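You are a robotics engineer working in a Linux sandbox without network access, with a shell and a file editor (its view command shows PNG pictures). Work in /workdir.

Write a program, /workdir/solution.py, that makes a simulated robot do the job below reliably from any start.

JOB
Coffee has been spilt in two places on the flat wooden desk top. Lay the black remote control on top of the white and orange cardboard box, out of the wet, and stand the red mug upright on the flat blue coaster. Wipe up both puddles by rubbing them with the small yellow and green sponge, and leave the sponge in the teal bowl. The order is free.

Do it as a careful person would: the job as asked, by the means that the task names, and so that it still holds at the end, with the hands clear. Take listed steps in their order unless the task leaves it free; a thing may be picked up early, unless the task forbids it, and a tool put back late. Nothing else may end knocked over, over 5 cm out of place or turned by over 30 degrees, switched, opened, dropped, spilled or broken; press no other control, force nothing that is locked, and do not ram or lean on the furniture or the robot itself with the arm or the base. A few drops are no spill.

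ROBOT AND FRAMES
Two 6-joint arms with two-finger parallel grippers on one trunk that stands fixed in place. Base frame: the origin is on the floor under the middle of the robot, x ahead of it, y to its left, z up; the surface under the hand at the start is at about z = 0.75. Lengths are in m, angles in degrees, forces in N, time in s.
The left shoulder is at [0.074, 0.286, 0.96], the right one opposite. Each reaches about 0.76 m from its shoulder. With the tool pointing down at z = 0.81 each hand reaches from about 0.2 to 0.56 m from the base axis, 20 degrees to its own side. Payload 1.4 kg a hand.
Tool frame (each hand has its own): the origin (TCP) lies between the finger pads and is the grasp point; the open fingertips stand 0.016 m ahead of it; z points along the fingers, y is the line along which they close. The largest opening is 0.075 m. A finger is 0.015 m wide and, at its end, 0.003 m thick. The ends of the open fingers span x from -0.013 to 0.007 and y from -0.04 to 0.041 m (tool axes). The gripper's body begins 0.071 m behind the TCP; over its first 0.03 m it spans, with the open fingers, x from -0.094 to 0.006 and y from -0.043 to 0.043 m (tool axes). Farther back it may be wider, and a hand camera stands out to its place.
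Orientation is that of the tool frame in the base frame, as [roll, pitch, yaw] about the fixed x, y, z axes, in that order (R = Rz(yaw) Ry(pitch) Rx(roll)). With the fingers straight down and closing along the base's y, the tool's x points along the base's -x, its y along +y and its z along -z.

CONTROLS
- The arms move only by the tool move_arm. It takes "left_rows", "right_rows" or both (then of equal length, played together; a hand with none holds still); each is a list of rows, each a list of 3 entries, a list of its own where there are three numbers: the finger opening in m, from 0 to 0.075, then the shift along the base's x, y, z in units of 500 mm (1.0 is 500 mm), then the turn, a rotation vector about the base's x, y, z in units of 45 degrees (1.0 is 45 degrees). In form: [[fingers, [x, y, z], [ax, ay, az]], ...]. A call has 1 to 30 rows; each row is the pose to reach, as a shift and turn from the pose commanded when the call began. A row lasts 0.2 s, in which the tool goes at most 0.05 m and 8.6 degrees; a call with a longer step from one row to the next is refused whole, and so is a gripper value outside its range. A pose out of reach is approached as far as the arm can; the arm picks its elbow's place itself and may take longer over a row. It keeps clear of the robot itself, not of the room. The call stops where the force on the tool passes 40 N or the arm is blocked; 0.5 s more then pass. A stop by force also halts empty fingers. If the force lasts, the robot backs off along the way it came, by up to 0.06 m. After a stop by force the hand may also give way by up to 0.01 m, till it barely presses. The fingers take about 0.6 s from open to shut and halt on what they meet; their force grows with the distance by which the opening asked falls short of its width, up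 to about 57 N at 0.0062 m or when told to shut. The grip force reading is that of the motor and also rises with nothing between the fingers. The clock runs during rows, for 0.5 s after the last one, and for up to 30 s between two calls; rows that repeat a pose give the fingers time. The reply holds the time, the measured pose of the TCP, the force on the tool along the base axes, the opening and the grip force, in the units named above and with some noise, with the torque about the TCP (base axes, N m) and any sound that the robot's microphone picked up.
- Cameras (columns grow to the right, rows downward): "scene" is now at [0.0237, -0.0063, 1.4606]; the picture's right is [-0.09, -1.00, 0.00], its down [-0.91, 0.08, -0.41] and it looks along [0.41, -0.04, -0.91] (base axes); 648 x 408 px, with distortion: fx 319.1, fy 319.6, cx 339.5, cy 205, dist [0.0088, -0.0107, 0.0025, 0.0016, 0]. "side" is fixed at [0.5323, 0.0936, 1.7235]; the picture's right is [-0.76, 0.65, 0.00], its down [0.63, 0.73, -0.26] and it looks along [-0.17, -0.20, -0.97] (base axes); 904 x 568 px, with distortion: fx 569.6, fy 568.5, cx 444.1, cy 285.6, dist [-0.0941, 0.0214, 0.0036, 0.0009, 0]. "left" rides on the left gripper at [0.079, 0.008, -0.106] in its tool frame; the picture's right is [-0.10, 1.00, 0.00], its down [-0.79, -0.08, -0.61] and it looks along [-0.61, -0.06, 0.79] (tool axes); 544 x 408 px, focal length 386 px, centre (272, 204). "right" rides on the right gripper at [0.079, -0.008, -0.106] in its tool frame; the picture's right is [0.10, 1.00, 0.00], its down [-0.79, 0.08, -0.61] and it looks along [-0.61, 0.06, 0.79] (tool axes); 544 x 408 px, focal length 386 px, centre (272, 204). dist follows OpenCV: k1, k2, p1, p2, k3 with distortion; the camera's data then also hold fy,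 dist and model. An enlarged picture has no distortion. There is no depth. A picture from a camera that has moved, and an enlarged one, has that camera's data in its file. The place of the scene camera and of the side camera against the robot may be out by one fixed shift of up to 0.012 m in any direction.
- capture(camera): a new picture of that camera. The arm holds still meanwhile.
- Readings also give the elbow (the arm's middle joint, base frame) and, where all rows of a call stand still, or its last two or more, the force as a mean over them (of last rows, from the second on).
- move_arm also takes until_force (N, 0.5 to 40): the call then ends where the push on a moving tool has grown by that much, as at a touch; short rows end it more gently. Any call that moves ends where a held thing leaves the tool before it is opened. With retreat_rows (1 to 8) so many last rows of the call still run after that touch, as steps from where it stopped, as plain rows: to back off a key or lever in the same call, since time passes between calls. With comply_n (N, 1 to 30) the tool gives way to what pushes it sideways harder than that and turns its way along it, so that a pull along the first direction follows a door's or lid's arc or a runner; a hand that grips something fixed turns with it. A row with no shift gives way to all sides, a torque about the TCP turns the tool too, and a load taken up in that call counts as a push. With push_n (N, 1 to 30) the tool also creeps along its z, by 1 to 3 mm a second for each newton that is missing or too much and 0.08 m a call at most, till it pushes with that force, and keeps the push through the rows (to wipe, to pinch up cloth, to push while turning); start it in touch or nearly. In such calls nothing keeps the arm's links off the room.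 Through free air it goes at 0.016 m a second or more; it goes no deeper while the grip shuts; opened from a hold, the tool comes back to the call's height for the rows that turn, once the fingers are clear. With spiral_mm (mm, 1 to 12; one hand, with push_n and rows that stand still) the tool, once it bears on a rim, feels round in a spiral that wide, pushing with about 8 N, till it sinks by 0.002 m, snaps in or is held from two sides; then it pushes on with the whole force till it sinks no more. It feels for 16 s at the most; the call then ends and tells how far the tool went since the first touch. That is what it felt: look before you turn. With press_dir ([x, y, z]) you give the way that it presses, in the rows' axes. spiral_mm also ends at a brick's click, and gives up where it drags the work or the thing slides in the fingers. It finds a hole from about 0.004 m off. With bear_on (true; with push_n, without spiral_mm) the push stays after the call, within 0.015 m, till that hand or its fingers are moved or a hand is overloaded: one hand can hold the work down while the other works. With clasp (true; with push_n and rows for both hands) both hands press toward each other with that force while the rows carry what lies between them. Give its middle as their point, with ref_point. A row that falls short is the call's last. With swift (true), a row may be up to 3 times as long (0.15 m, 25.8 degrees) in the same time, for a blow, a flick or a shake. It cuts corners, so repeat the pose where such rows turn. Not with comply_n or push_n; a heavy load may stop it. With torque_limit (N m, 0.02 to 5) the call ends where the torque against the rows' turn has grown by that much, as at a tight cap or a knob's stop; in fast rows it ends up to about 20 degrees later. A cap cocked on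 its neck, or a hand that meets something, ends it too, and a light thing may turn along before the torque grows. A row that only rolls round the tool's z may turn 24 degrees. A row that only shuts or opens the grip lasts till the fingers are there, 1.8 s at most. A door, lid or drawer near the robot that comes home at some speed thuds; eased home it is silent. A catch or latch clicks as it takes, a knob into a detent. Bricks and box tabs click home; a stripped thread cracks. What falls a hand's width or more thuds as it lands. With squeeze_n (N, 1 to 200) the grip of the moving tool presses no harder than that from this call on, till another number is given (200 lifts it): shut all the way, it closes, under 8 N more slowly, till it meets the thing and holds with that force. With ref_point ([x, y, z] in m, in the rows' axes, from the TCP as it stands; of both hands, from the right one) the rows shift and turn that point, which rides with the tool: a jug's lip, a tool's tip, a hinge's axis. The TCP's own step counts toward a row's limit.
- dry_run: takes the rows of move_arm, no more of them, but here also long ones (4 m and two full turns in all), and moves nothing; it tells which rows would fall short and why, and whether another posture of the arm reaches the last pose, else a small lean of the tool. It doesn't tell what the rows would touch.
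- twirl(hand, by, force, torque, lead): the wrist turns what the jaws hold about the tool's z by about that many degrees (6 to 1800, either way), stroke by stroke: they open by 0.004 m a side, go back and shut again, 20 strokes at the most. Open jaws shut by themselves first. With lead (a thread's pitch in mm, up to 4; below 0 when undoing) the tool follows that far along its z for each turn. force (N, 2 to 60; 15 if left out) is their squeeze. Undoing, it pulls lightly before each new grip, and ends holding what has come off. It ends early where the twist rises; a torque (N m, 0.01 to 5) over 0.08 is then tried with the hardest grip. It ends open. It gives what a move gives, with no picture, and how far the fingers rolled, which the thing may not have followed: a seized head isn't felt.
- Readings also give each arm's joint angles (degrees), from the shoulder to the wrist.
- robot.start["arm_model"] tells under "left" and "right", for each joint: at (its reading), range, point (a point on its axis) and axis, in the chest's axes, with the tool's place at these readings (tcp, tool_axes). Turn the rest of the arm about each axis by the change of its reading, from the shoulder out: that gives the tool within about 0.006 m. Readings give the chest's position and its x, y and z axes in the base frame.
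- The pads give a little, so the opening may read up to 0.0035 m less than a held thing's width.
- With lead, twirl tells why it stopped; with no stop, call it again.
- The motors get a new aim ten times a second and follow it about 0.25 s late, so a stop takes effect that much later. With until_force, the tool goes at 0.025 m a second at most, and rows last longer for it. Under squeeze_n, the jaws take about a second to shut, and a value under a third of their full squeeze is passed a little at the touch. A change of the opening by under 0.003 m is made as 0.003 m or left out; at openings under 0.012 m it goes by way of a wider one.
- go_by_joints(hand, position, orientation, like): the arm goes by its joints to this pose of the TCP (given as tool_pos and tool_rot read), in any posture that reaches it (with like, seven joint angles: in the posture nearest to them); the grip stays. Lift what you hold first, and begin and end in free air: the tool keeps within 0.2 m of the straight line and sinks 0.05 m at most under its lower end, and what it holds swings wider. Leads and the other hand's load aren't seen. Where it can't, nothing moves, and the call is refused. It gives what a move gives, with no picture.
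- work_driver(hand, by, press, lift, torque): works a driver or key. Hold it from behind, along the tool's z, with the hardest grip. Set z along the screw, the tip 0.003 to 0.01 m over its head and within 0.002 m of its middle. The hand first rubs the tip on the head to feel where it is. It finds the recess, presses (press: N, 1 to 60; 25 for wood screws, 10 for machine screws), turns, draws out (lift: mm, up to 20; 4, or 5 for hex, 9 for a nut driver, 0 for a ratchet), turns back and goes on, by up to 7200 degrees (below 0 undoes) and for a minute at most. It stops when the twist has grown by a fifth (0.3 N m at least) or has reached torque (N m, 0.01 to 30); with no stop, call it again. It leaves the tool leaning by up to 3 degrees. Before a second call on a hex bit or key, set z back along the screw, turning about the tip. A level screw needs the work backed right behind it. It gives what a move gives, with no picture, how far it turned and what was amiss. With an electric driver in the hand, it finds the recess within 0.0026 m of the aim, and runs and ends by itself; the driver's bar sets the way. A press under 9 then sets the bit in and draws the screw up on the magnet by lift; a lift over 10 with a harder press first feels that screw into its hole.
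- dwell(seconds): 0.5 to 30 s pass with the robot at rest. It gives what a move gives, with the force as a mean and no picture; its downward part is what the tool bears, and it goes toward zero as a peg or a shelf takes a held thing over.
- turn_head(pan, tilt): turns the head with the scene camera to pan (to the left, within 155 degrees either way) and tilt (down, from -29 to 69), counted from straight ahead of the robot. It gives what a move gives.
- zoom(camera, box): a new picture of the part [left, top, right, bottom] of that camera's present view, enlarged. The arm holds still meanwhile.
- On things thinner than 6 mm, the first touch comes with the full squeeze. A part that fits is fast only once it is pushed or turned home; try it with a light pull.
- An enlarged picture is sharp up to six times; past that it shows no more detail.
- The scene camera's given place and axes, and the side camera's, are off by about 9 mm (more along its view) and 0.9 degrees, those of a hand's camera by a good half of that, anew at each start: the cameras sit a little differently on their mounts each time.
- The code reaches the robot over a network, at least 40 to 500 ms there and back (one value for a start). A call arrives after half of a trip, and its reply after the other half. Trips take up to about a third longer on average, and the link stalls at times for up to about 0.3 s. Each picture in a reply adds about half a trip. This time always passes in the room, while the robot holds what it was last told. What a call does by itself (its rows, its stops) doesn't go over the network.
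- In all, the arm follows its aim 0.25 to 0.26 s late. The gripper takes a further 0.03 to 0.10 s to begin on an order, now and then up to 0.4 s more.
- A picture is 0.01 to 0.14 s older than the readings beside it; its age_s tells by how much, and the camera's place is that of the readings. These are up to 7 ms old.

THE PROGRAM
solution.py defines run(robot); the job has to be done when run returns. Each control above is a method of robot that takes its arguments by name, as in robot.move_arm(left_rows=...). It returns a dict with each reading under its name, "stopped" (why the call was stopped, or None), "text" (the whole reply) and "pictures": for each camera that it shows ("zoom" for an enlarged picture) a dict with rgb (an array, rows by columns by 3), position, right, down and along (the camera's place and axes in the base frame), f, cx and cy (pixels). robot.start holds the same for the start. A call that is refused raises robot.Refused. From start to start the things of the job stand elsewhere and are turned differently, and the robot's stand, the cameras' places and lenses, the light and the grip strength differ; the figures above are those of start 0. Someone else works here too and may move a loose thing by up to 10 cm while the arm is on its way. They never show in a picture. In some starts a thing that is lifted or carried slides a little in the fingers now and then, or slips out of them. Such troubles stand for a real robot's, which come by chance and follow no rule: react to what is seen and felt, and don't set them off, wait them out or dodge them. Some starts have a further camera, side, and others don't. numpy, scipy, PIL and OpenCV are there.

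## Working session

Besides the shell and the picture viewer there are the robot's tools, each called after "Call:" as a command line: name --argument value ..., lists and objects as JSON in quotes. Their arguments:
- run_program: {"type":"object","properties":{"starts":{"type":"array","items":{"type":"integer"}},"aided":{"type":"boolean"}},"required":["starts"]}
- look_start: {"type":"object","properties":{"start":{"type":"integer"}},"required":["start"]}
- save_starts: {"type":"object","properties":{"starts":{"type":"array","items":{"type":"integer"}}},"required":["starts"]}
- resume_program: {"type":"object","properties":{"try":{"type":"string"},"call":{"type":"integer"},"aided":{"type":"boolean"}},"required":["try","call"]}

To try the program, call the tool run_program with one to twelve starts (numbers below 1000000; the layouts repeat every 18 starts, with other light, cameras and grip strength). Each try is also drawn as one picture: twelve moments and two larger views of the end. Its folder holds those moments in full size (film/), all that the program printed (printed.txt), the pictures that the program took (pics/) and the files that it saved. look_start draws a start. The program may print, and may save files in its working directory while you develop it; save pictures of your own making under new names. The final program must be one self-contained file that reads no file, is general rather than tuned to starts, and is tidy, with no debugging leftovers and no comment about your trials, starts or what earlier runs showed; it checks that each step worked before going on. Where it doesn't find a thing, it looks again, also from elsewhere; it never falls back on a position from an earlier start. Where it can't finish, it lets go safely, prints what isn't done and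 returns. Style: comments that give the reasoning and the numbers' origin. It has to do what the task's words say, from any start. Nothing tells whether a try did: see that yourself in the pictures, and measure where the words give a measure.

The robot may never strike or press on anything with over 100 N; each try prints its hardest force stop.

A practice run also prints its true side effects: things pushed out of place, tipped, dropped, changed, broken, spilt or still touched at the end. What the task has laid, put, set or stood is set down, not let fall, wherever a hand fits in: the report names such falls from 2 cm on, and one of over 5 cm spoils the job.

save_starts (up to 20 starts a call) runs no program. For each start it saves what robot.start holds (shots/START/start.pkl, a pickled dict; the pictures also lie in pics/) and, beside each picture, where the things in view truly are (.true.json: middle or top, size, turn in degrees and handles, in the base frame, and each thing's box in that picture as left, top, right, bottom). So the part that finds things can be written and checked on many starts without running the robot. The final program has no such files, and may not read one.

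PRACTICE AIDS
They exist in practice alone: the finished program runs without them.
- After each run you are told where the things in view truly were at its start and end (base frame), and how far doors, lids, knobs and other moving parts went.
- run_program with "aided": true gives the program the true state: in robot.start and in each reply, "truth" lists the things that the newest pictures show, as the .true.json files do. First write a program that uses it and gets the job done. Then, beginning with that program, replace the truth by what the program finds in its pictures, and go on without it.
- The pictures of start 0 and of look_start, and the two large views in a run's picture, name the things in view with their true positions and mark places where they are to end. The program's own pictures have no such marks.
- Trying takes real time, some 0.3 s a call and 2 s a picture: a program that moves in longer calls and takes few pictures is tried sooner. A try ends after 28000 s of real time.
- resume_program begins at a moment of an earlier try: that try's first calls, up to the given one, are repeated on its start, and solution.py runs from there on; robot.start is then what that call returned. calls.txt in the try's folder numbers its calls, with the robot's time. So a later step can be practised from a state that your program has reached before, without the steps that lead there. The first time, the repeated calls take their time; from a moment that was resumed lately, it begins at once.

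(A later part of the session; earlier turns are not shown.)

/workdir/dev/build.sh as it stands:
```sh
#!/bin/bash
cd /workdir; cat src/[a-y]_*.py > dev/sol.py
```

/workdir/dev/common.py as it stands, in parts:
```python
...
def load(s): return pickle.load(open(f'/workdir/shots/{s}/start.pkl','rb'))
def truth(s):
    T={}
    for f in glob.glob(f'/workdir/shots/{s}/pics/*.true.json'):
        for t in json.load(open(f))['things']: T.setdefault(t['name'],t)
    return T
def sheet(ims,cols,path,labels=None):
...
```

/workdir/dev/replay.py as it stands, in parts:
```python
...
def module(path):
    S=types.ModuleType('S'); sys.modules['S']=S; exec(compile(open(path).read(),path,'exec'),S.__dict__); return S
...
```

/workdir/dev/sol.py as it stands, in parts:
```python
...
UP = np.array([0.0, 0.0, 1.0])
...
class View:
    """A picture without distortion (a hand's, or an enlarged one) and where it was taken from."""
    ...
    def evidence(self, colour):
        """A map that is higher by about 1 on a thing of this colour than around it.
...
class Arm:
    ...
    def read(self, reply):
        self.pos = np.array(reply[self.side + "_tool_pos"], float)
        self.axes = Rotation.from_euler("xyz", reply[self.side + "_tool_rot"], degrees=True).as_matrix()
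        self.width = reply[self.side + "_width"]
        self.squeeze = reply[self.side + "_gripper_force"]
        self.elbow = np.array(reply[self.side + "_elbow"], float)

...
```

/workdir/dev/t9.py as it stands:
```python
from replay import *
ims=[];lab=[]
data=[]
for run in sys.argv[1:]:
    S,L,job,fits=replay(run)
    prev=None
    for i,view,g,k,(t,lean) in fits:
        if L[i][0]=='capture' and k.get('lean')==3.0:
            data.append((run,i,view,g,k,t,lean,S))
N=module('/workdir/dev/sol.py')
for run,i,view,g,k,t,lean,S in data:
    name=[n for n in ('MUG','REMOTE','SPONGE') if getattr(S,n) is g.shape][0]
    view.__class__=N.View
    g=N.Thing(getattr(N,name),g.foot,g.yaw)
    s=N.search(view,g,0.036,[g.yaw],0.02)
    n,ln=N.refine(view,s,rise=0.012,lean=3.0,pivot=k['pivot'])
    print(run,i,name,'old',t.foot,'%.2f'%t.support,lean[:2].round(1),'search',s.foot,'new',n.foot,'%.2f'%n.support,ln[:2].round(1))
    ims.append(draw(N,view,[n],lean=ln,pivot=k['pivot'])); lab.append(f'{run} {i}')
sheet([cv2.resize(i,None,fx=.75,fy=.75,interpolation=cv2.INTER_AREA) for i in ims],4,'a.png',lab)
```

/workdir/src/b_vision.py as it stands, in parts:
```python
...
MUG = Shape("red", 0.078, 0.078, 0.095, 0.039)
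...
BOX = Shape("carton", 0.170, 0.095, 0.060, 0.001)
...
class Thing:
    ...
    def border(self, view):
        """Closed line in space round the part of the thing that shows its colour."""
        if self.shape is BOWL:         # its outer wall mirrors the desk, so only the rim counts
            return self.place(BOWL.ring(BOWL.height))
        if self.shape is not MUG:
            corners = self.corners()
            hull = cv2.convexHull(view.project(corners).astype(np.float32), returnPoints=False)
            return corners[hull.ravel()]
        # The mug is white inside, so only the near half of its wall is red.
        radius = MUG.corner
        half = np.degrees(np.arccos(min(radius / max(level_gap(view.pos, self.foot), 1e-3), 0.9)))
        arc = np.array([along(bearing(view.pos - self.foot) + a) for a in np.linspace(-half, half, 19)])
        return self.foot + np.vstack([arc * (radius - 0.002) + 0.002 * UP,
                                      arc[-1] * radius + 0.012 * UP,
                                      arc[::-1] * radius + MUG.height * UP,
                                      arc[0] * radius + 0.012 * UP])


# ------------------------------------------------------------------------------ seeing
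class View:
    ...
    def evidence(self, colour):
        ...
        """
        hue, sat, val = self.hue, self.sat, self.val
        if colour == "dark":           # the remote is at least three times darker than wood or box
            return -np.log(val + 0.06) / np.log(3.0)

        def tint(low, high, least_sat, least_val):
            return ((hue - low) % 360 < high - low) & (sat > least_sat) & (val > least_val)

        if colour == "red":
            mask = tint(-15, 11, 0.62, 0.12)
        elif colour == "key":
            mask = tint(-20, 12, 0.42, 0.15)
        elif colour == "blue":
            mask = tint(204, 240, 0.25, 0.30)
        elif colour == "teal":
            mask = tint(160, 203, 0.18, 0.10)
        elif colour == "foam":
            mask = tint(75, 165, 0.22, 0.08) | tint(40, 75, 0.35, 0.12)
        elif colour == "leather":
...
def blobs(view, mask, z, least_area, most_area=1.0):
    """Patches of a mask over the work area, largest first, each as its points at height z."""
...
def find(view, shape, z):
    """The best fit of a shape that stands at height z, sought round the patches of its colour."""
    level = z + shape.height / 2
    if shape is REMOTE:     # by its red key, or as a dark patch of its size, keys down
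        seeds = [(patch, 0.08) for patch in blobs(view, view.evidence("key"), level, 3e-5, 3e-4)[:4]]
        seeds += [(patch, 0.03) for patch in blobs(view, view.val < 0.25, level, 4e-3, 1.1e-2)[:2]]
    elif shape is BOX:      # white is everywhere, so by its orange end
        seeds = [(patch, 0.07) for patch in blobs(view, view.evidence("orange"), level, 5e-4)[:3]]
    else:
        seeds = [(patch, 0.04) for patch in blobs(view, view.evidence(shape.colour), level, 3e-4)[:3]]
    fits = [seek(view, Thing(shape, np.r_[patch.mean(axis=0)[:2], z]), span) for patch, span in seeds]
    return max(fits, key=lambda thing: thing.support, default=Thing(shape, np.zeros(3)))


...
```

View /workdir/dev/a.png

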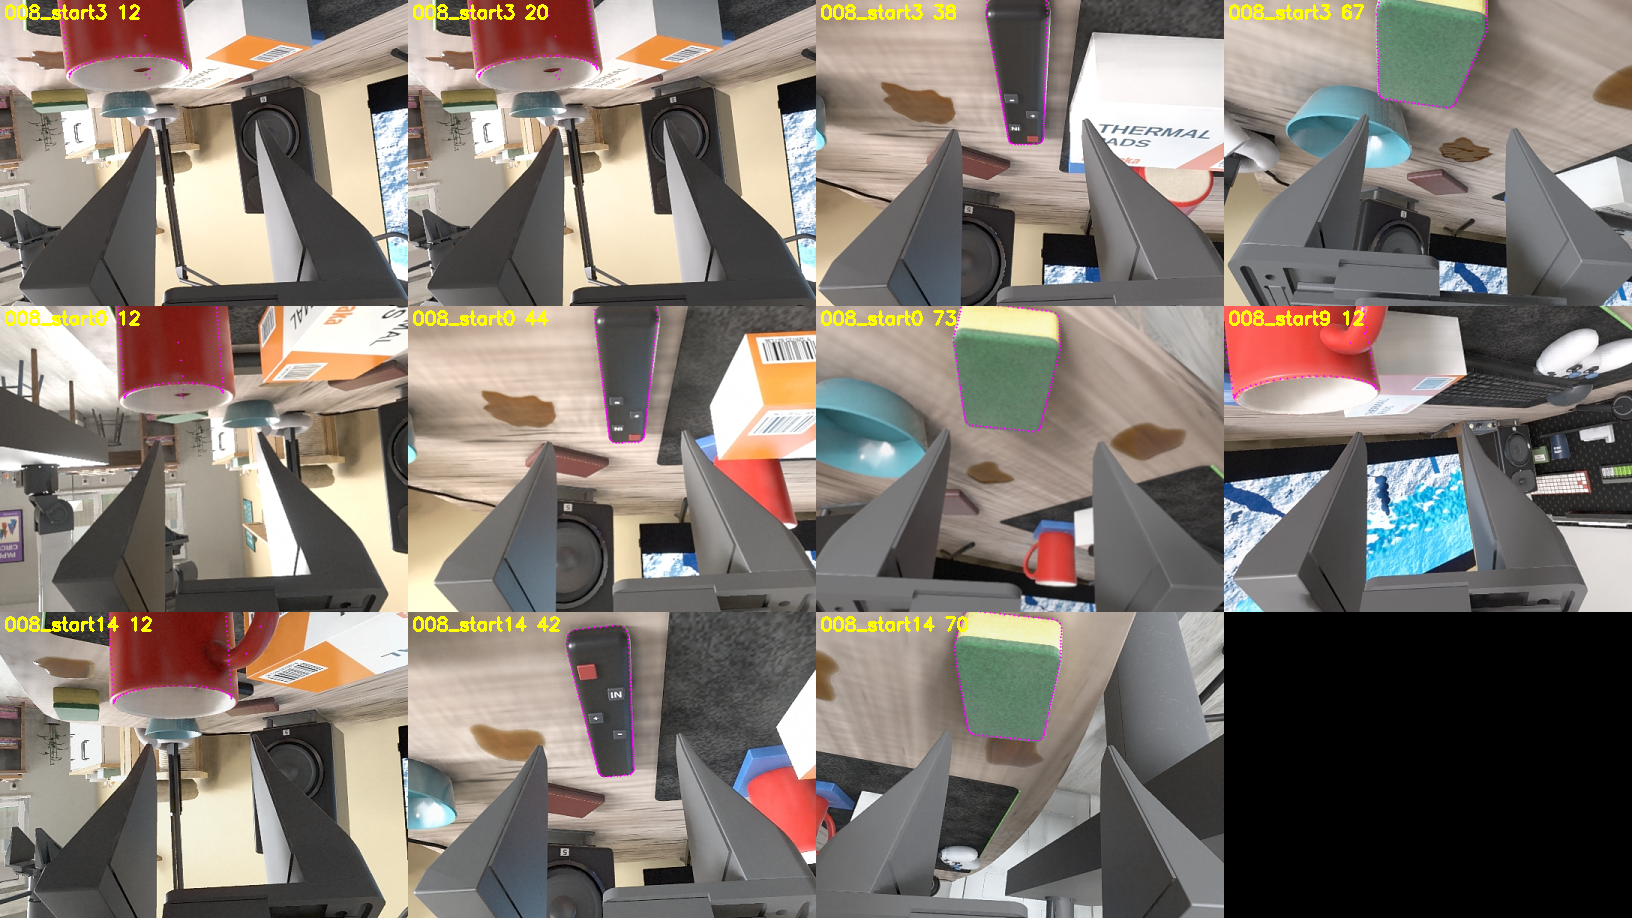

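```bash
cd /workdir/dev; cat > t10.py <<'EOF'
from replay import *
N=module('/workdir/dev/sol.py'); ims=[]
for run,i in (('008_start3',12),('008_start0',12),('008_start9',12),('008_start14',12)):
    L=pickle.load(open(f'/workdir/runs/{run}/log.pkl','rb')); v=N.View(L[i][2]['pictures']['left'])
    e=v.evidence('red'); red=((v.hue+15)%360<30)
    s=(np.clip(v.sat*red,0,1)*255).astype(np.uint8)
    crop=lambda a: cv2.resize(a[:150,:340],None,fx=1.5,fy=1.5)
    ims+= [crop(v.rgb),crop(np.dstack([(e*255).astype(np.uint8)]*3)),crop(cv2.applyColorMap(s,cv2.COLORMAP_JET)[...,::-1])]
    row=50; xs=np.where((red&(v.sat>.3))[row,:340])[0]
    a,b=np.where(e[row]>0)[0][[0,-1]]
    print(run,'left',[(int(v.hue[row,x]),round(float(v.sat[row,x]),2)) for x in range(max(a-14,0),a+4,2)])
    print(run,'right',[(int(v.hue[row,x]),round(float(v.sat[row,x]),2)) for x in range(b-4,b+18,2)])
sheet(ims,3,'a.png')
EOF
python3 t10.py
```

```text
008_start3 left [(20, 0.18), (20, 0.18), (20, 0.18), (13, 0.24), (5, 0.42), (3, 0.52), (2, 0.58), (2, 0.65), (2, 0.74)]
008_start3 right [(2, 0.84), (1, 0.76), (2, 0.64), (1, 0.48), (1, 0.33), (1, 0.19), (5, 0.05), (8, 0.04), (10, 0.05), (10, 0.04), (9, 0.04)]
008_start0 left [(20, 0.07), (19, 0.07), (19, 0.07), (16, 0.11), (10, 0.29), (7, 0.46), (5, 0.55), (4, 0.66), (3, 0.76)]
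008_start0 right [(1, 0.65), (2, 0.64), (2, 0.62), (2, 0.61), (1, 0.57), (1, 0.55), (2, 0.54), (3, 0.52), (5, 0.52), (7, 0.52), (9, 0.46)]
008_start9 left [(357, 0.37), (1, 0.66), (2, 0.72)]
008_start9 right [(2, 0.79), (2, 0.76), (2, 0.69), (5, 0.5), (13, 0.28), (23, 0.18), (27, 0.15), (28, 0.15), (27, 0.15), (27, 0.15), (27, 0.15)]
008_start14 left [(25, 0.17), (27, 0.17), (25, 0.18), (26, 0.18), (26, 0.18), (23, 0.18), (10, 0.31), (5, 0.64), (3, 0.68)]
008_start14 right [(2, 0.81), (358, 0.73), (355, 0.63), (352, 0.55), (351, 0.48), (8, 0.48), (21, 0.73), (24, 0.83), (24, 0.85), (24, 0.85), (24, 0.84)]
```

View /workdir/dev/a.png

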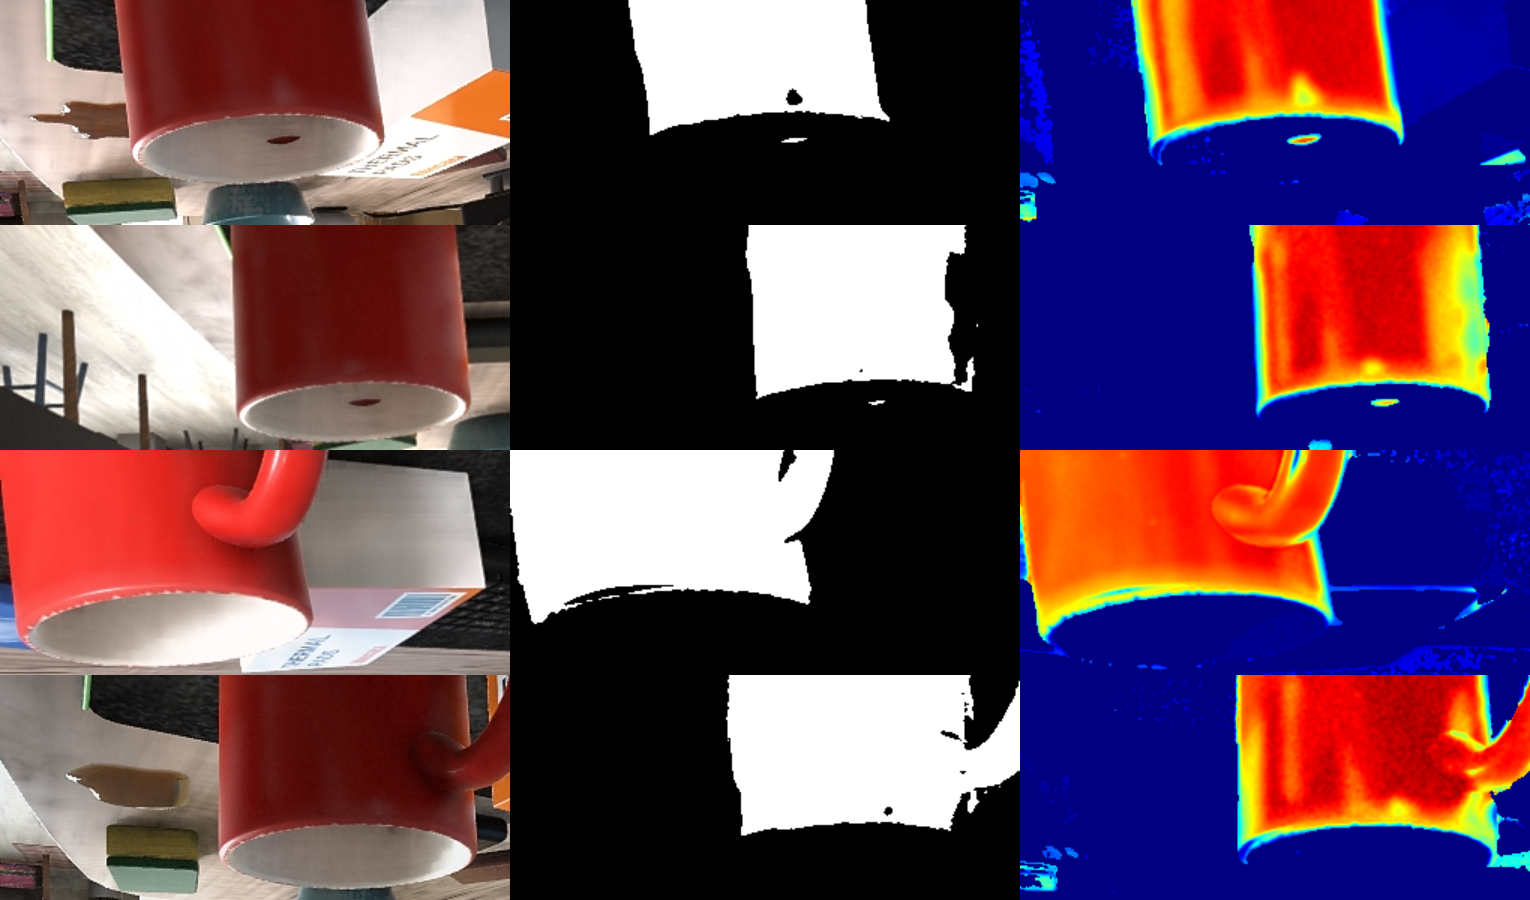

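```bash
cd /workdir; cat dev/t6.py; python3 - <<'EOF'
p='src/b_vision.py'; s=open(p).read()
s=s.replace('''        if colour == "red":
            mask = tint(-15, 11, 0.62, 0.12)
''','''        if colour == "deep red":
            mask = tint(-15, 11, 0.62, 0.12)
        elif colour == "red":          # toward its outline the glaze mirrors the room and pales
            mask = tint(-15, 11, 0.27, 0.12)
''')
s=s.replace('''    elif shape is BOX:      # white is everywhere, so by its orange end
        seeds = [(patch, 0.07) for patch in blobs(view, view.evidence("orange"), level, 5e-4)[:3]]
    else:
        seeds = [(patch, 0.04) for patch in blobs(view, view.evidence(shape.colour), level, 3e-4)[:3]]
''','''    elif shape is BOX:      # white is everywhere, so by its orange end
        seeds = [(patch, 0.07) for patch in blobs(view, view.evidence("orange"), level, 5e-4)[:3]]
    else:
        colour = "deep red" if shape is MUG else shape.colour
        seeds = [(patch, 0.04) for patch in blobs(view, view.evidence(colour), level, 3e-4)[:3]]
''')
s=s.replace('''                                      arc[-1] * radius + 0.012 * UP,
                                      arc[::-1] * radius + MUG.height * UP,
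                                      arc[0] * radius + 0.012 * UP])''','''                                      arc[-1] * radius + 0.012 * UP,
                                      arc[-1] * radius + (MUG.height - 0.002) * UP,
                                      arc[-2:0:-1] * (radius - 0.001) + MUG.height * UP,
                                      arc[0] * radius + (MUG.height - 0.002) * UP,
                                      arc[0] * radius + 0.012 * UP])''')
open(p,'w').write(s)
EOF
bash dev/build.sh; cd dev; python3 t9.py 008_start3 008_start0 008_start9 008_start14 2>&1 | grep MUG
```

```text
from common import *; import sol as S, time, types
names=('mug','coaster','box','remote','bowl','sponge')
ims=[]
for s in (0,9,14):
    L=pickle.load(open(f'/workdir/runs/005_start{s}/log.pkl','rb'))
    pic=[L[i+1][2]['pictures']['zoom'] for i in range(len(L)) if L[i][0]=='note'][0]
    D=S.Desk.__new__(S.Desk); D.arms=[]; D.nearer=0; D.whole=S.View([l for l in L if l[0]=='capture' and 'scene' in l[2]['pictures']][0][2]['pictures']['scene'])
    D.robot=types.SimpleNamespace(zoom=lambda **k:{'pictures':{'zoom':pic}})
    t=time.time(); D.calibrate(); print('nearer',D.nearer,time.time()-t); D.survey(); print(time.time()-t)
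    T=truth(s)
    for n,f in D.things.items():
        if n in names: tt=true_thing(S,T,n); print('  ',n,((f.foot-tt.foot)*1000).round(1),round(S.wrap(f.yaw-tt.yaw,360 if n=='mug' else 180),1),round(f.support,2))
        else: print('  ',n,f)
    v=D.overview(); im=draw(S,v,D.things.values()); W=D.wet(v,'coffee',3e-4); print([(len(w),w.mean(0)) for w in W])
    for w in W:
        for q in v.project(w)[::7]: im[int(q[1]),int(q[0])]=(0,255,255)
    ims.append(im)
sheet(ims,3,'a.png')
008_start3 12 MUG old [0.3478 0.2394 0.7417] 0.80 [-2.5 -5.1] search [0.3387 0.2539 0.745 ] new [0.3431 0.2547 0.7449] 0.92 [ 0.3 -4.3]
008_start3 20 MUG old [0.338  0.2774 0.7541] 0.47 [-0.5 -1.3] search [0.3388 0.2538 0.745 ] new [0.3434 0.2545 0.7448] 0.90 [ 0.1 -4.3]
008_start0 12 MUG old [0.349  0.1013 0.751 ] 0.72 [-1.8  0.9] search [0.3481 0.1118 0.753 ] new [0.3486 0.1109 0.7543] 0.99 [-1.5  0.9]
008_start9 12 MUG old [0.4181 0.1505 0.7558] 0.65 [5.3 1.2] search [0.4638 0.1775 0.741 ] new [0.4385 0.1633 0.7505] 0.57 [1.7 0.2]
008_start14 12 MUG old [0.3158 0.119  0.758 ] 0.58 [-1.6  1. ] search [0.3177 0.1193 0.757 ] new [0.3115 0.1278 0.761 ] 0.85 [-0.2  1.9]
```

```bash
cd /workdir/dev; python3 tl.py 008_start9 22 40 | cut -c1-330; ls ../runs/008_start9/film; python3 - <<'EOF'
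from common import *
L=pickle.load(open('/workdir/runs/008_start9/log.pkl','rb'))
for i in (23,26,28,36,37,38): print(i,L[i][2]['left_force'],L[i][2]['left_moment'],L[i][2]['left_elbow'], [l for l in L[i][2]['text'].split('\n') if not l.startswith(('left_','right_','chest','head','time'))], L[i][1])
names={}
for n,k,r in L:
    for t in (r.get('truth') or []): names.setdefault(t['name'],[]).append(tuple(t['centre']))
for n,v in names.items(): print(n,sorted(set(v))[:3])
import glob
fs=sorted(glob.glob('/workdir/runs/008_start9/film/*.png'))[-6:]
sheet([cv2.imread(f)[...,::-1] for f in fs],3,'a.png',[f.split('/')[-1] for f in fs])
EOF
```

```text
22 22s l n1 [0.394 0.18  0.885] lag[ -9   2 -14] h46 t49 w8.2 g50 F[-1  0 -6]  mug[0.402, 0.167, 0.84],-174.0,6
23 26s l n16 [0.703 0.198 0.891] lag[-11   1 -19] h-7 t49 w8.2 g50 F[-14   2  -5]  mug[0.677, 0.18, 0.826],134.0,6 wal[0.713, -0.037, 0.757],None,None
24 z:scene mug[0.676, 0.181, 0.826],134.0,6
25 z:scene mug[0.677, 0.18, 0.829],134.0,6
26 28s l n4 [0.743 0.201 0.917] lag[-2 -6 21] h-7 t55 w8.2 g50 F[-10   0   3]  mug[0.693, 0.185, 0.817],134.0,4
27 z:scene
28 29s l n2 [0.746 0.201 0.894] lag[ 1 -6 32] h-8 t56 w8.2 g50 F[5 0 5]  mug[0.715, 0.183, 0.815],134.0,1
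29 30s l n1 [0.742 0.203 0.871] lag[-3 -4 14] h-7 t54 w8.0 g50 F[ 5 -1  5]  mug[0.719, 0.183, 0.815],134.0,1
30 30s l n1 [0.742 0.203 0.871] lag[-3 -4 18] h-7 t54 w8.0 g50 F[12 -2  4] 
31 31s l n1 [0.744 0.203 0.871] lag[-1 -4 22] h-7 t55 w8.0 g50 F[11 -2  5]  mug[0.722, 0.182, 0.815],134.0,2
32 32s l n1 [0.744 0.203 0.871] lag[-1 -4 25] h-7 t55 w8.0 g50 F[13 -2  5] 
33 33s l n1 [0.745 0.202 0.87 ] lag[ 0 -5 29] h-7 t55 w8.0 g50 F[ 8 -1  6]  mug[0.724, 0.182, 0.815],134.0,2 coa[0.697, 0.173, 0.76],-105.0,0
34 34s l n1 [0.744 0.203 0.87 ] lag[-1 -4 33] h-7 t55 w8.0 g50 F[ 8 -1  7]  mug[0.724, 0.182, 0.815],134.0,3
35 35s l n1 [0.744 0.202 0.87 ] lag[-1 -5 36] h-7 t55 w8.0 g50 F[3 0 8]  mug[0.725, 0.182, 0.815],134.0,3
36 35s l n1 [0.749 0.201 0.889] lag[ 5 -1 23] h-7 t55 w8.0 g50 F[-17   3   6]  mug[0.71, 0.187, 0.814],135.0,0
37 37s l n2 [0.738 0.203 0.86 ] lag[-7  1 -6] h-7 t51 w50.2 g0 F[-13   1  -4] stopped in row 2 (left hand): the force on the tool passed i['stops so far: 1, the hardest at 40 N'] mug[0.695, 0.187, 0.818],135.0,16
38 38s l n3 [0.728 0.205 0.836] lag[-10   2 -94] h-6 t48 w50.2 g0 F[ 0  0 -2] stopped in row 2 (left hand): the force on the tool passed i['stops so far: 2, the hardest at 40 N'] mug[0.692, 0.19, 0.817],145.0,15
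00_0s.png
01_6s.png
02_6s.png
03_7s.png
04_13s.png
05_18s.png
06_18s.png
07_26s.png
08_31s.png
09_37s.png
10_37s.png
11_38s.png
23 [-14.5, 2.5, -4.8] [0.05, -0.17, 0.08] [0.3028, 0.2599, 1.096] ["left joints allow a turn about the tool's z of: [120.0, -110.0]"] {'left_rows': [[0.0, [0.03804207079233635, -0.004229115419108531, 0.0013124953036054432], [0.0030848600629825727, -0.0012979920294086311, -0.07363547211489188]], [0.0, [0.07626976312107003, -0.007599058158045624, 0.0026249906072108864], [0.006169720125965029, -0.002595984058816992, -0.14727094422978348]], [0.0, [0.11466816314772565, -0.010106120919055495, 0.003937485910816552], [0.009254580188947509, -0.0038939760882254317, -0.22090641634467553]], [0.0, [0.1532222963649833, -0.011746827966398643, 0.005249981214421995], [0.012339440251930112, -0.005191968117634026, -0.2945418884595674]], [0.0, [0.19191713097583263, -0.012517936030629173, 0.006562476518027438], [0.015424300314912614, -0.006489960147042603, -0.368177360574459]], [0.0, [0.2307375812854876, -0.01241643516547375, 0.007874971821633103], [0.01850916037789518, -0.007787952176451028, -0.44181283268935106]], [0.0, [0.26966851110541945, -0.01143954955713894, 0.009187467125238546], [0.021594020440877652, -0.009085944205859602, -0.5154483048042429]], [0.0, [0.3086947371688541, -0.009584738285881078, 0.01049996242884399], [0.024678880503860197, -0.010383936235268116, -0.5890837769191345]], [0.0, [0.3478010325570883, -0.0068496960396835505, 0.011812457732449433], [0.027763740566842707, -0.011681928264676652, -0.6627192490340265]], [0.0, [0.38697213013596243, -0.003232353779891617, 0.013124953036054876], [0.03084860062982527, -0.012979920294085083, -0.7363547211489182]], [0.0, [0.42619272600184643, 0.0012691206413314449, 0.014437448339660541], [0.03393346069280781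, -0.014277912323493642, -0.8099901932638102]], [0.0, [0.46544748293646976, 0.006656321911859775, 0.015749943643265985], [0.03701832075579037, -0.015575904352902136, -0.8836256653787022]], [0.0, [0.5047210338699456, 0.012930606738891903, 0.017062438946871428], [0.04010318081877287, -0.016873896382310655, -0.9572611374935938]], [0.0, [0.543997985351324, 0.020093093376781557, 0.018374934250477093], [0.04318804088175534, -0.018171888411719104, -1.0308966096084857]], [0.0, [0.5832629210260097, 0.02814466120351833, 0.019687429554082536], [0.046272900944738016, -0.019469880441127692, -1.1045320817233772]], [0.0, [0.6225004051193913, 0.03708595034594975, 0.02099992485768798], [0.049357761007720366, -0.02076787247053622, -1.1781675538382694]]]}
26 [-9.5, 0.5, 2.6] [-0.09, 0.06, -0.01] [0.329, 0.2609, 1.0381] ['left hand out of reach, approached as far as the arm can: row 4 (row 4: the arm is stretched; short by 0.006 m and 0.0 degrees)', "left joints allow a turn about the tool's z of: [30.0, -20.0]"] {'left_rows': [[0.0, [0.01919858049424894, 0.008337284571428072, -0.0023999999999999577], [1.766974823035287e-17, 0.0, -8.834874115176436e-18]], [0.0, [0.03351667845326767, 0.012250352524560637, -0.01089999999999991], [1.2319157447449166e-17, -1.2583665658763566e-17, -1.1039548483389254e-17]], [0.0, [0.04782571806810587, 0.016288295726683166, -0.019400000000000084], [1.2319157447449166e-17, -1.2583665658763566e-17, -1.1039548483389254e-17]], [0.0, [0.06212486544889928, 0.020451110637259906, -0.027900000000000036], [1.2319157447449166e-17, -1.2583665658763566e-17, -1.1039548483389254e-17]]]}
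28 [4.7, -0.5, 5.2] [0.08, 0.44, -0.05] [0.324, 0.2622, 1.0529] ["left joints allow a turn about the tool's z of: [120.0, -110.0]"] {'left_rows': [[0.0, [-0.00882302218607034, 0.0064599893883515724, -0.053300000000000125], [0.0, 0.0, 0.0]], [0.0, [-2.220446049250313e-16, 5.551115123125783e-17, -0.06930000000000014], [0.0, 0.0, 0.0]]]}
36 [-17.2, 3.1, 5.8] [-0.2, 0.2, -0.07] [0.333, 0.2601, 1.027] ['left hand out of reach, approached as far as the arm can: row 1 (row 1: the arm is stretched; short by 0.003 m and 0.0 degrees)', "left joints allow a turn about the tool's z of: [30.0, -30.0]"] {'left_rows': [[0.0, [-0.0011689761437165824, -0.009063341157852733, 0.06479992485768826], [0.022514787049246986, 0.05326754334912772, -0.004132142895955524]]]}
37 [-12.6, 1.4, -4.3] [-0.04, -0.02, -0.03] [0.33, 0.261, 1.0381] ["left joints allow a turn about the tool's z of: [120.0, -110.0]", 'stops so far: 1, the hardest at 40 N', 'stopped in row 2 (left hand): the force on the tool passed its limit at 40 N (the readings are from after the stop); the commanded pose is now the measured one'] {'left_rows': [[0.05, [0.0, 0.0, 0.0], [-1.261510556787521e-18, 0.0, -1.555128763452242e-17]], [0.05, [0.0, 0.0, 0.0], [-9.109147476001526e-18, -3.7131853675244e-17, -1.7770205648368488e-17]]]}
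38 [-0.4, -0.2, -2.4] [-0.07, 0.02, -0.02] [0.3309, 0.2611, 1.0329] ['left hand out of reach, approached as far as the arm can: row 2 (row 2: the arm is stretched; short by 0.024 m and 0.0 degrees)', "left joints allow a turn about the tool's z of: [120.0, -110.0]", 'stops so far: 2, the hardest at 40 N', 'stopped in row 2 (left hand): the force on the tool passed its limit at 40 N (the readings are from after the stop); the commanded pose is now the measured one'] {'left_rows': [[0.05, [0.0, 0.0, 0.046599999999999975], [0.022109609439470226, -0.00273425653481368, 1.3701991895950192e-06]], [0.05, [0.0, 0.0, 0.09320000000000017], [0.022109609439470233, -0.0027342565348136803, 1.3701991896018488e-06]], [0.05, [0.0, 0.0, 0.13980000000000015], [0.022109609439470233, -0.0027342565348136803, 1.3701991896018488e-06]]]}
remote control [(0.54, 0.05, 0.76)]
thermal box [(0.525, 0.31, 0.783)]
mug [(0.394, 0.172, 0.828), (0.402, 0.165, 0.8), (0.402, 0.167, 0.84)]
printed coaster [(0.696, 0.173, 0.76), (0.697, 0.173, 0.76)]
sponge [(0.406, -0.198, 0.766)]
food bowl [(0.555, -0.214, 0.771)]
remote control dimmer key [(0.535, 0.041, 0.771)]
remote control brighter key [(0.56, 0.059, 0.771)]
remote control input key [(0.585, 0.041, 0.771)]
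remote control power key [(0.608, 0.059, 0.771)]
black keyboard mute key [(0.5, 0.422, 0.774)]
black keyboard number pad enter key [(0.519, 0.422, 0.774)]
black keyboard number pad dot key [(0.5, 0.441, 0.774)]
black keyboard calc key [(0.538, 0.423, 0.774)]
black keyboard number pad three key [(0.519, 0.441, 0.774)]
black keyboard number pad zero key [(0.499, 0.46, 0.774)]
gamepad right stick [(0.402, 0.548, 0.799)]
gamepad two key [(0.425, 0.524, 0.79)]
gamepad left stick [(0.393, 0.591, 0.799)]
gamepad one key [(0.43, 0.539, 0.79)]
gamepad [(0.391, 0.569, 0.773)]
gamepad pause key [(0.424, 0.575, 0.791)]
gamepad cross key [(0.41, 0.618, 0.791)]
black keyboard plus key [(0.557, 0.423, 0.774)]
black keyboard rec key [(0.595, 0.424, 0.774)]
leather wallet [(0.713, -0.037, 0.757)]
black keyboard number pad minus key [(0.576, 0.424, 0.774)]
black keyboard pgdn key [(0.595, 0.443, 0.774)]
black keyboard star key [(0.576, 0.443, 0.774)]
```

View /workdir/dev/a.png

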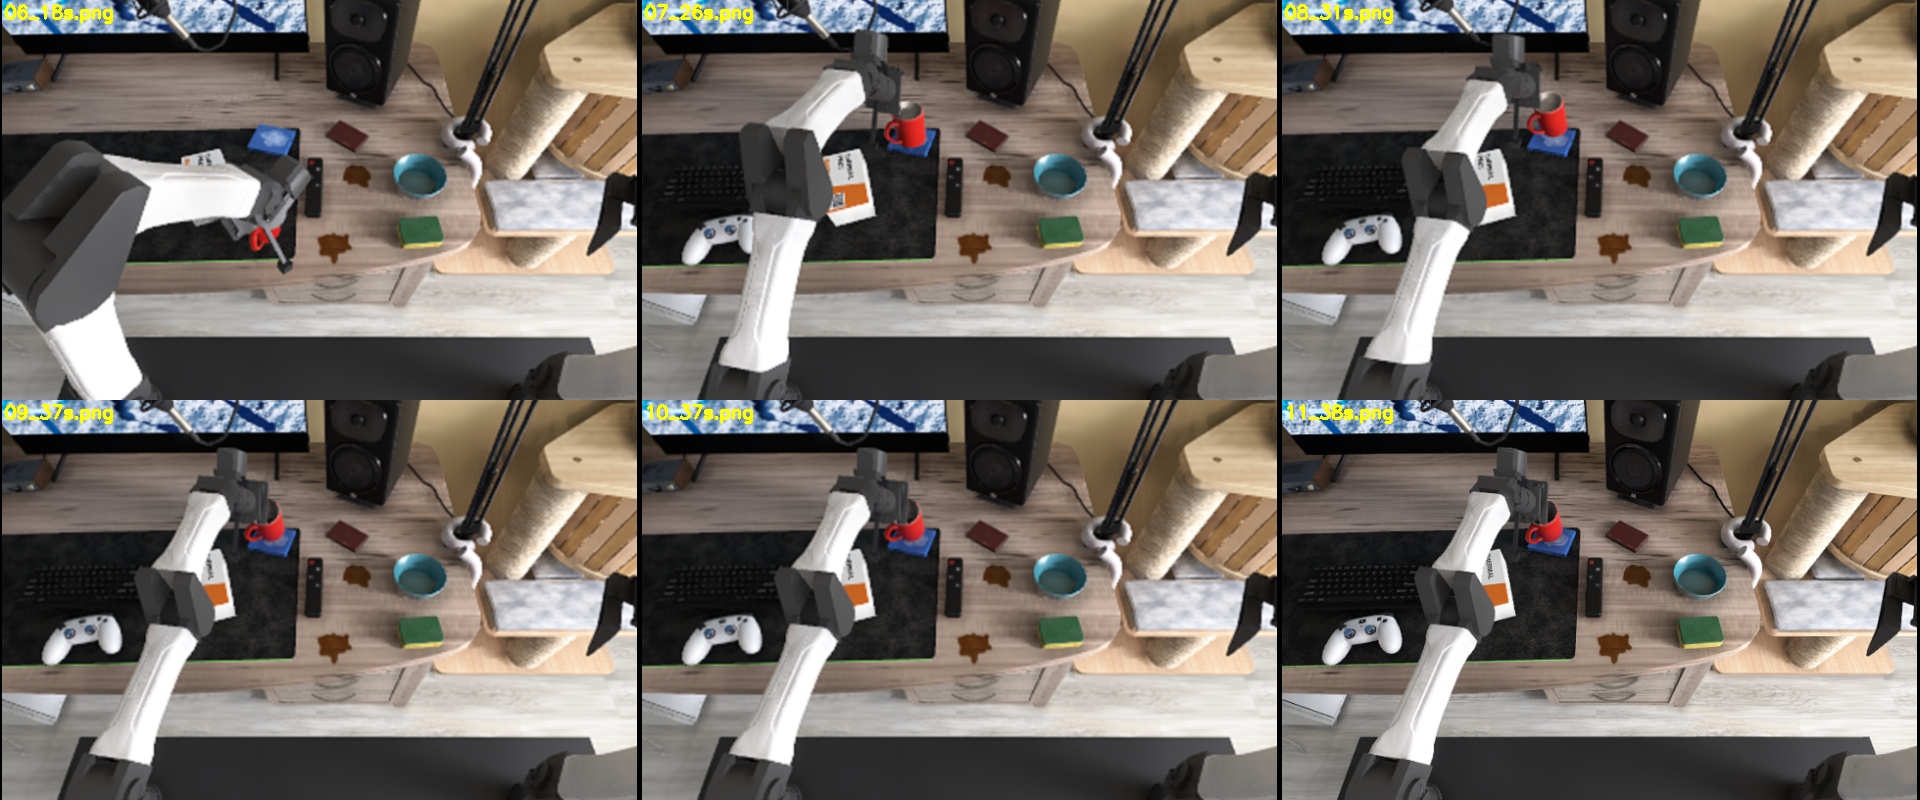

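```bash
cd /workdir/dev; python3 - <<'EOF'
from common import *
seen={}
for s in (0,4,6,8,17,9,14):
    for n,t in truth(s).items():
        if any(k in n for k in ('mic','boom','cable','cradle','speaker','shock','pop')): print(s,{k:v for k,v in t.items() if k not in('box',)})
for run in ('008_start0',):
  L=pickle.load(open(f'/workdir/runs/{run}/log.pkl','rb')); last={}
  for i,(n,k,r) in enumerate(L):
    for t in (r.get('truth') or []):
        if 'boom' in t['name'] or 'mic' in t['name']:
            if last.get(t['name'])!=t['centre']: print(i,r.get('time'),t); last[t['name']]=t['centre']
EOF
ls ../runs/008_start0; python3 - <<'EOF'
import sys; sys.path.insert(0,'/workdir/dev')
from common import *
ims=[]
for s in range(18):
    st=load(s)
    if 'side' in st['pictures']: ims.append((s,st['pictures']['side']['rgb'])); print(s,st['pictures']['side']['position'])
sheet([cv2.resize(i,None,fx=.7,fy=.7) for s,i in ims[:6]],3,'/workdir/dev/a.png',[s for s,i in ims])
EOF
```

```text
0 {'name': 'lower boom arm', 'centre': [0.65, -0.456, 1.029], 'moves': 'turns', 'axis': [1.0, 0.0, 0.0], 'pivot': [0.65, -0.466, 0.81], 'now': -0.0, 'shut_open': [-25.0, 20.0]}
0 {'name': 'upper boom arm', 'centre': [0.648, -0.168, 1.251], 'handles': [[0.65, -0.066, 1.27]], 'moves': 'turns', 'axis': [1.0, 0.0, 0.0], 'pivot': [0.65, -0.441, 1.255], 'now': -0.0, 'shut_open': [-20.0, 45.0]}
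0 0.0 {'name': 'lower boom arm', 'centre': [0.65, -0.456, 1.029], 'moves': 'turns', 'axis': [1.0, 0.0, 0.0], 'pivot': [0.65, -0.466, 0.81], 'now': -0.0, 'shut_open': [-25.0, 20.0]}
0 0.0 {'name': 'upper boom arm', 'centre': [0.648, -0.168, 1.251], 'handles': [[0.65, -0.066, 1.27]], 'moves': 'turns', 'axis': [1.0, 0.0, 0.0], 'pivot': [0.65, -0.441, 1.255], 'now': -0.0, 'shut_open': [-20.0, 45.0]}
123 153.9 {'name': 'boom swivel', 'centre': [0.65, -0.465, 0.806], 'moves': 'turns', 'axis': [0.0, 0.0, 1.0], 'pivot': [0.65, -0.466, 0.75], 'now': 0.5, 'shut_open': [-20.0, 75.0]}
136 167.0 {'name': 'lower boom arm', 'centre': [0.65, -0.455, 1.028], 'moves': 'turns', 'axis': [1.0, 0.01, 0.0], 'pivot': [0.65, -0.466, 0.81], 'now': -0.3, 'shut_open': [-25.0, 20.0]}
calls.txt
film
film.png
log.pkl
pics
printed.txt
solution.py
0 [0.5323 0.0936 1.7235]
1 [0.5493 0.2283 1.7116]
2 [ 0.2553 -0.0857  2.113 ]
3 [0.553  0.011  1.7406]
4 [0.6082 0.0338 1.7365]
5 [0.6025 0.0563 1.7193]
6 [0.5389 0.2572 2.0622]
7 [0.1028 0.0223 2.0861]
8 [0.5173 0.2096 1.7201]
9 [ 0.674  -0.0846  1.7336]
10 [0.6892 0.0097 1.7102]
11 [0.421  0.1569 2.0959]
12 [ 0.5099 -0.0566  2.0972]
13 [ 0.6904 -0.2719  2.051 ]
14 [0.385  0.1268 1.805 ]
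15 [0.6293 0.1655 1.7012]
16 [0.5637 0.0938 1.7719]
17 [ 0.4736 -0.0298  2.1119]
```

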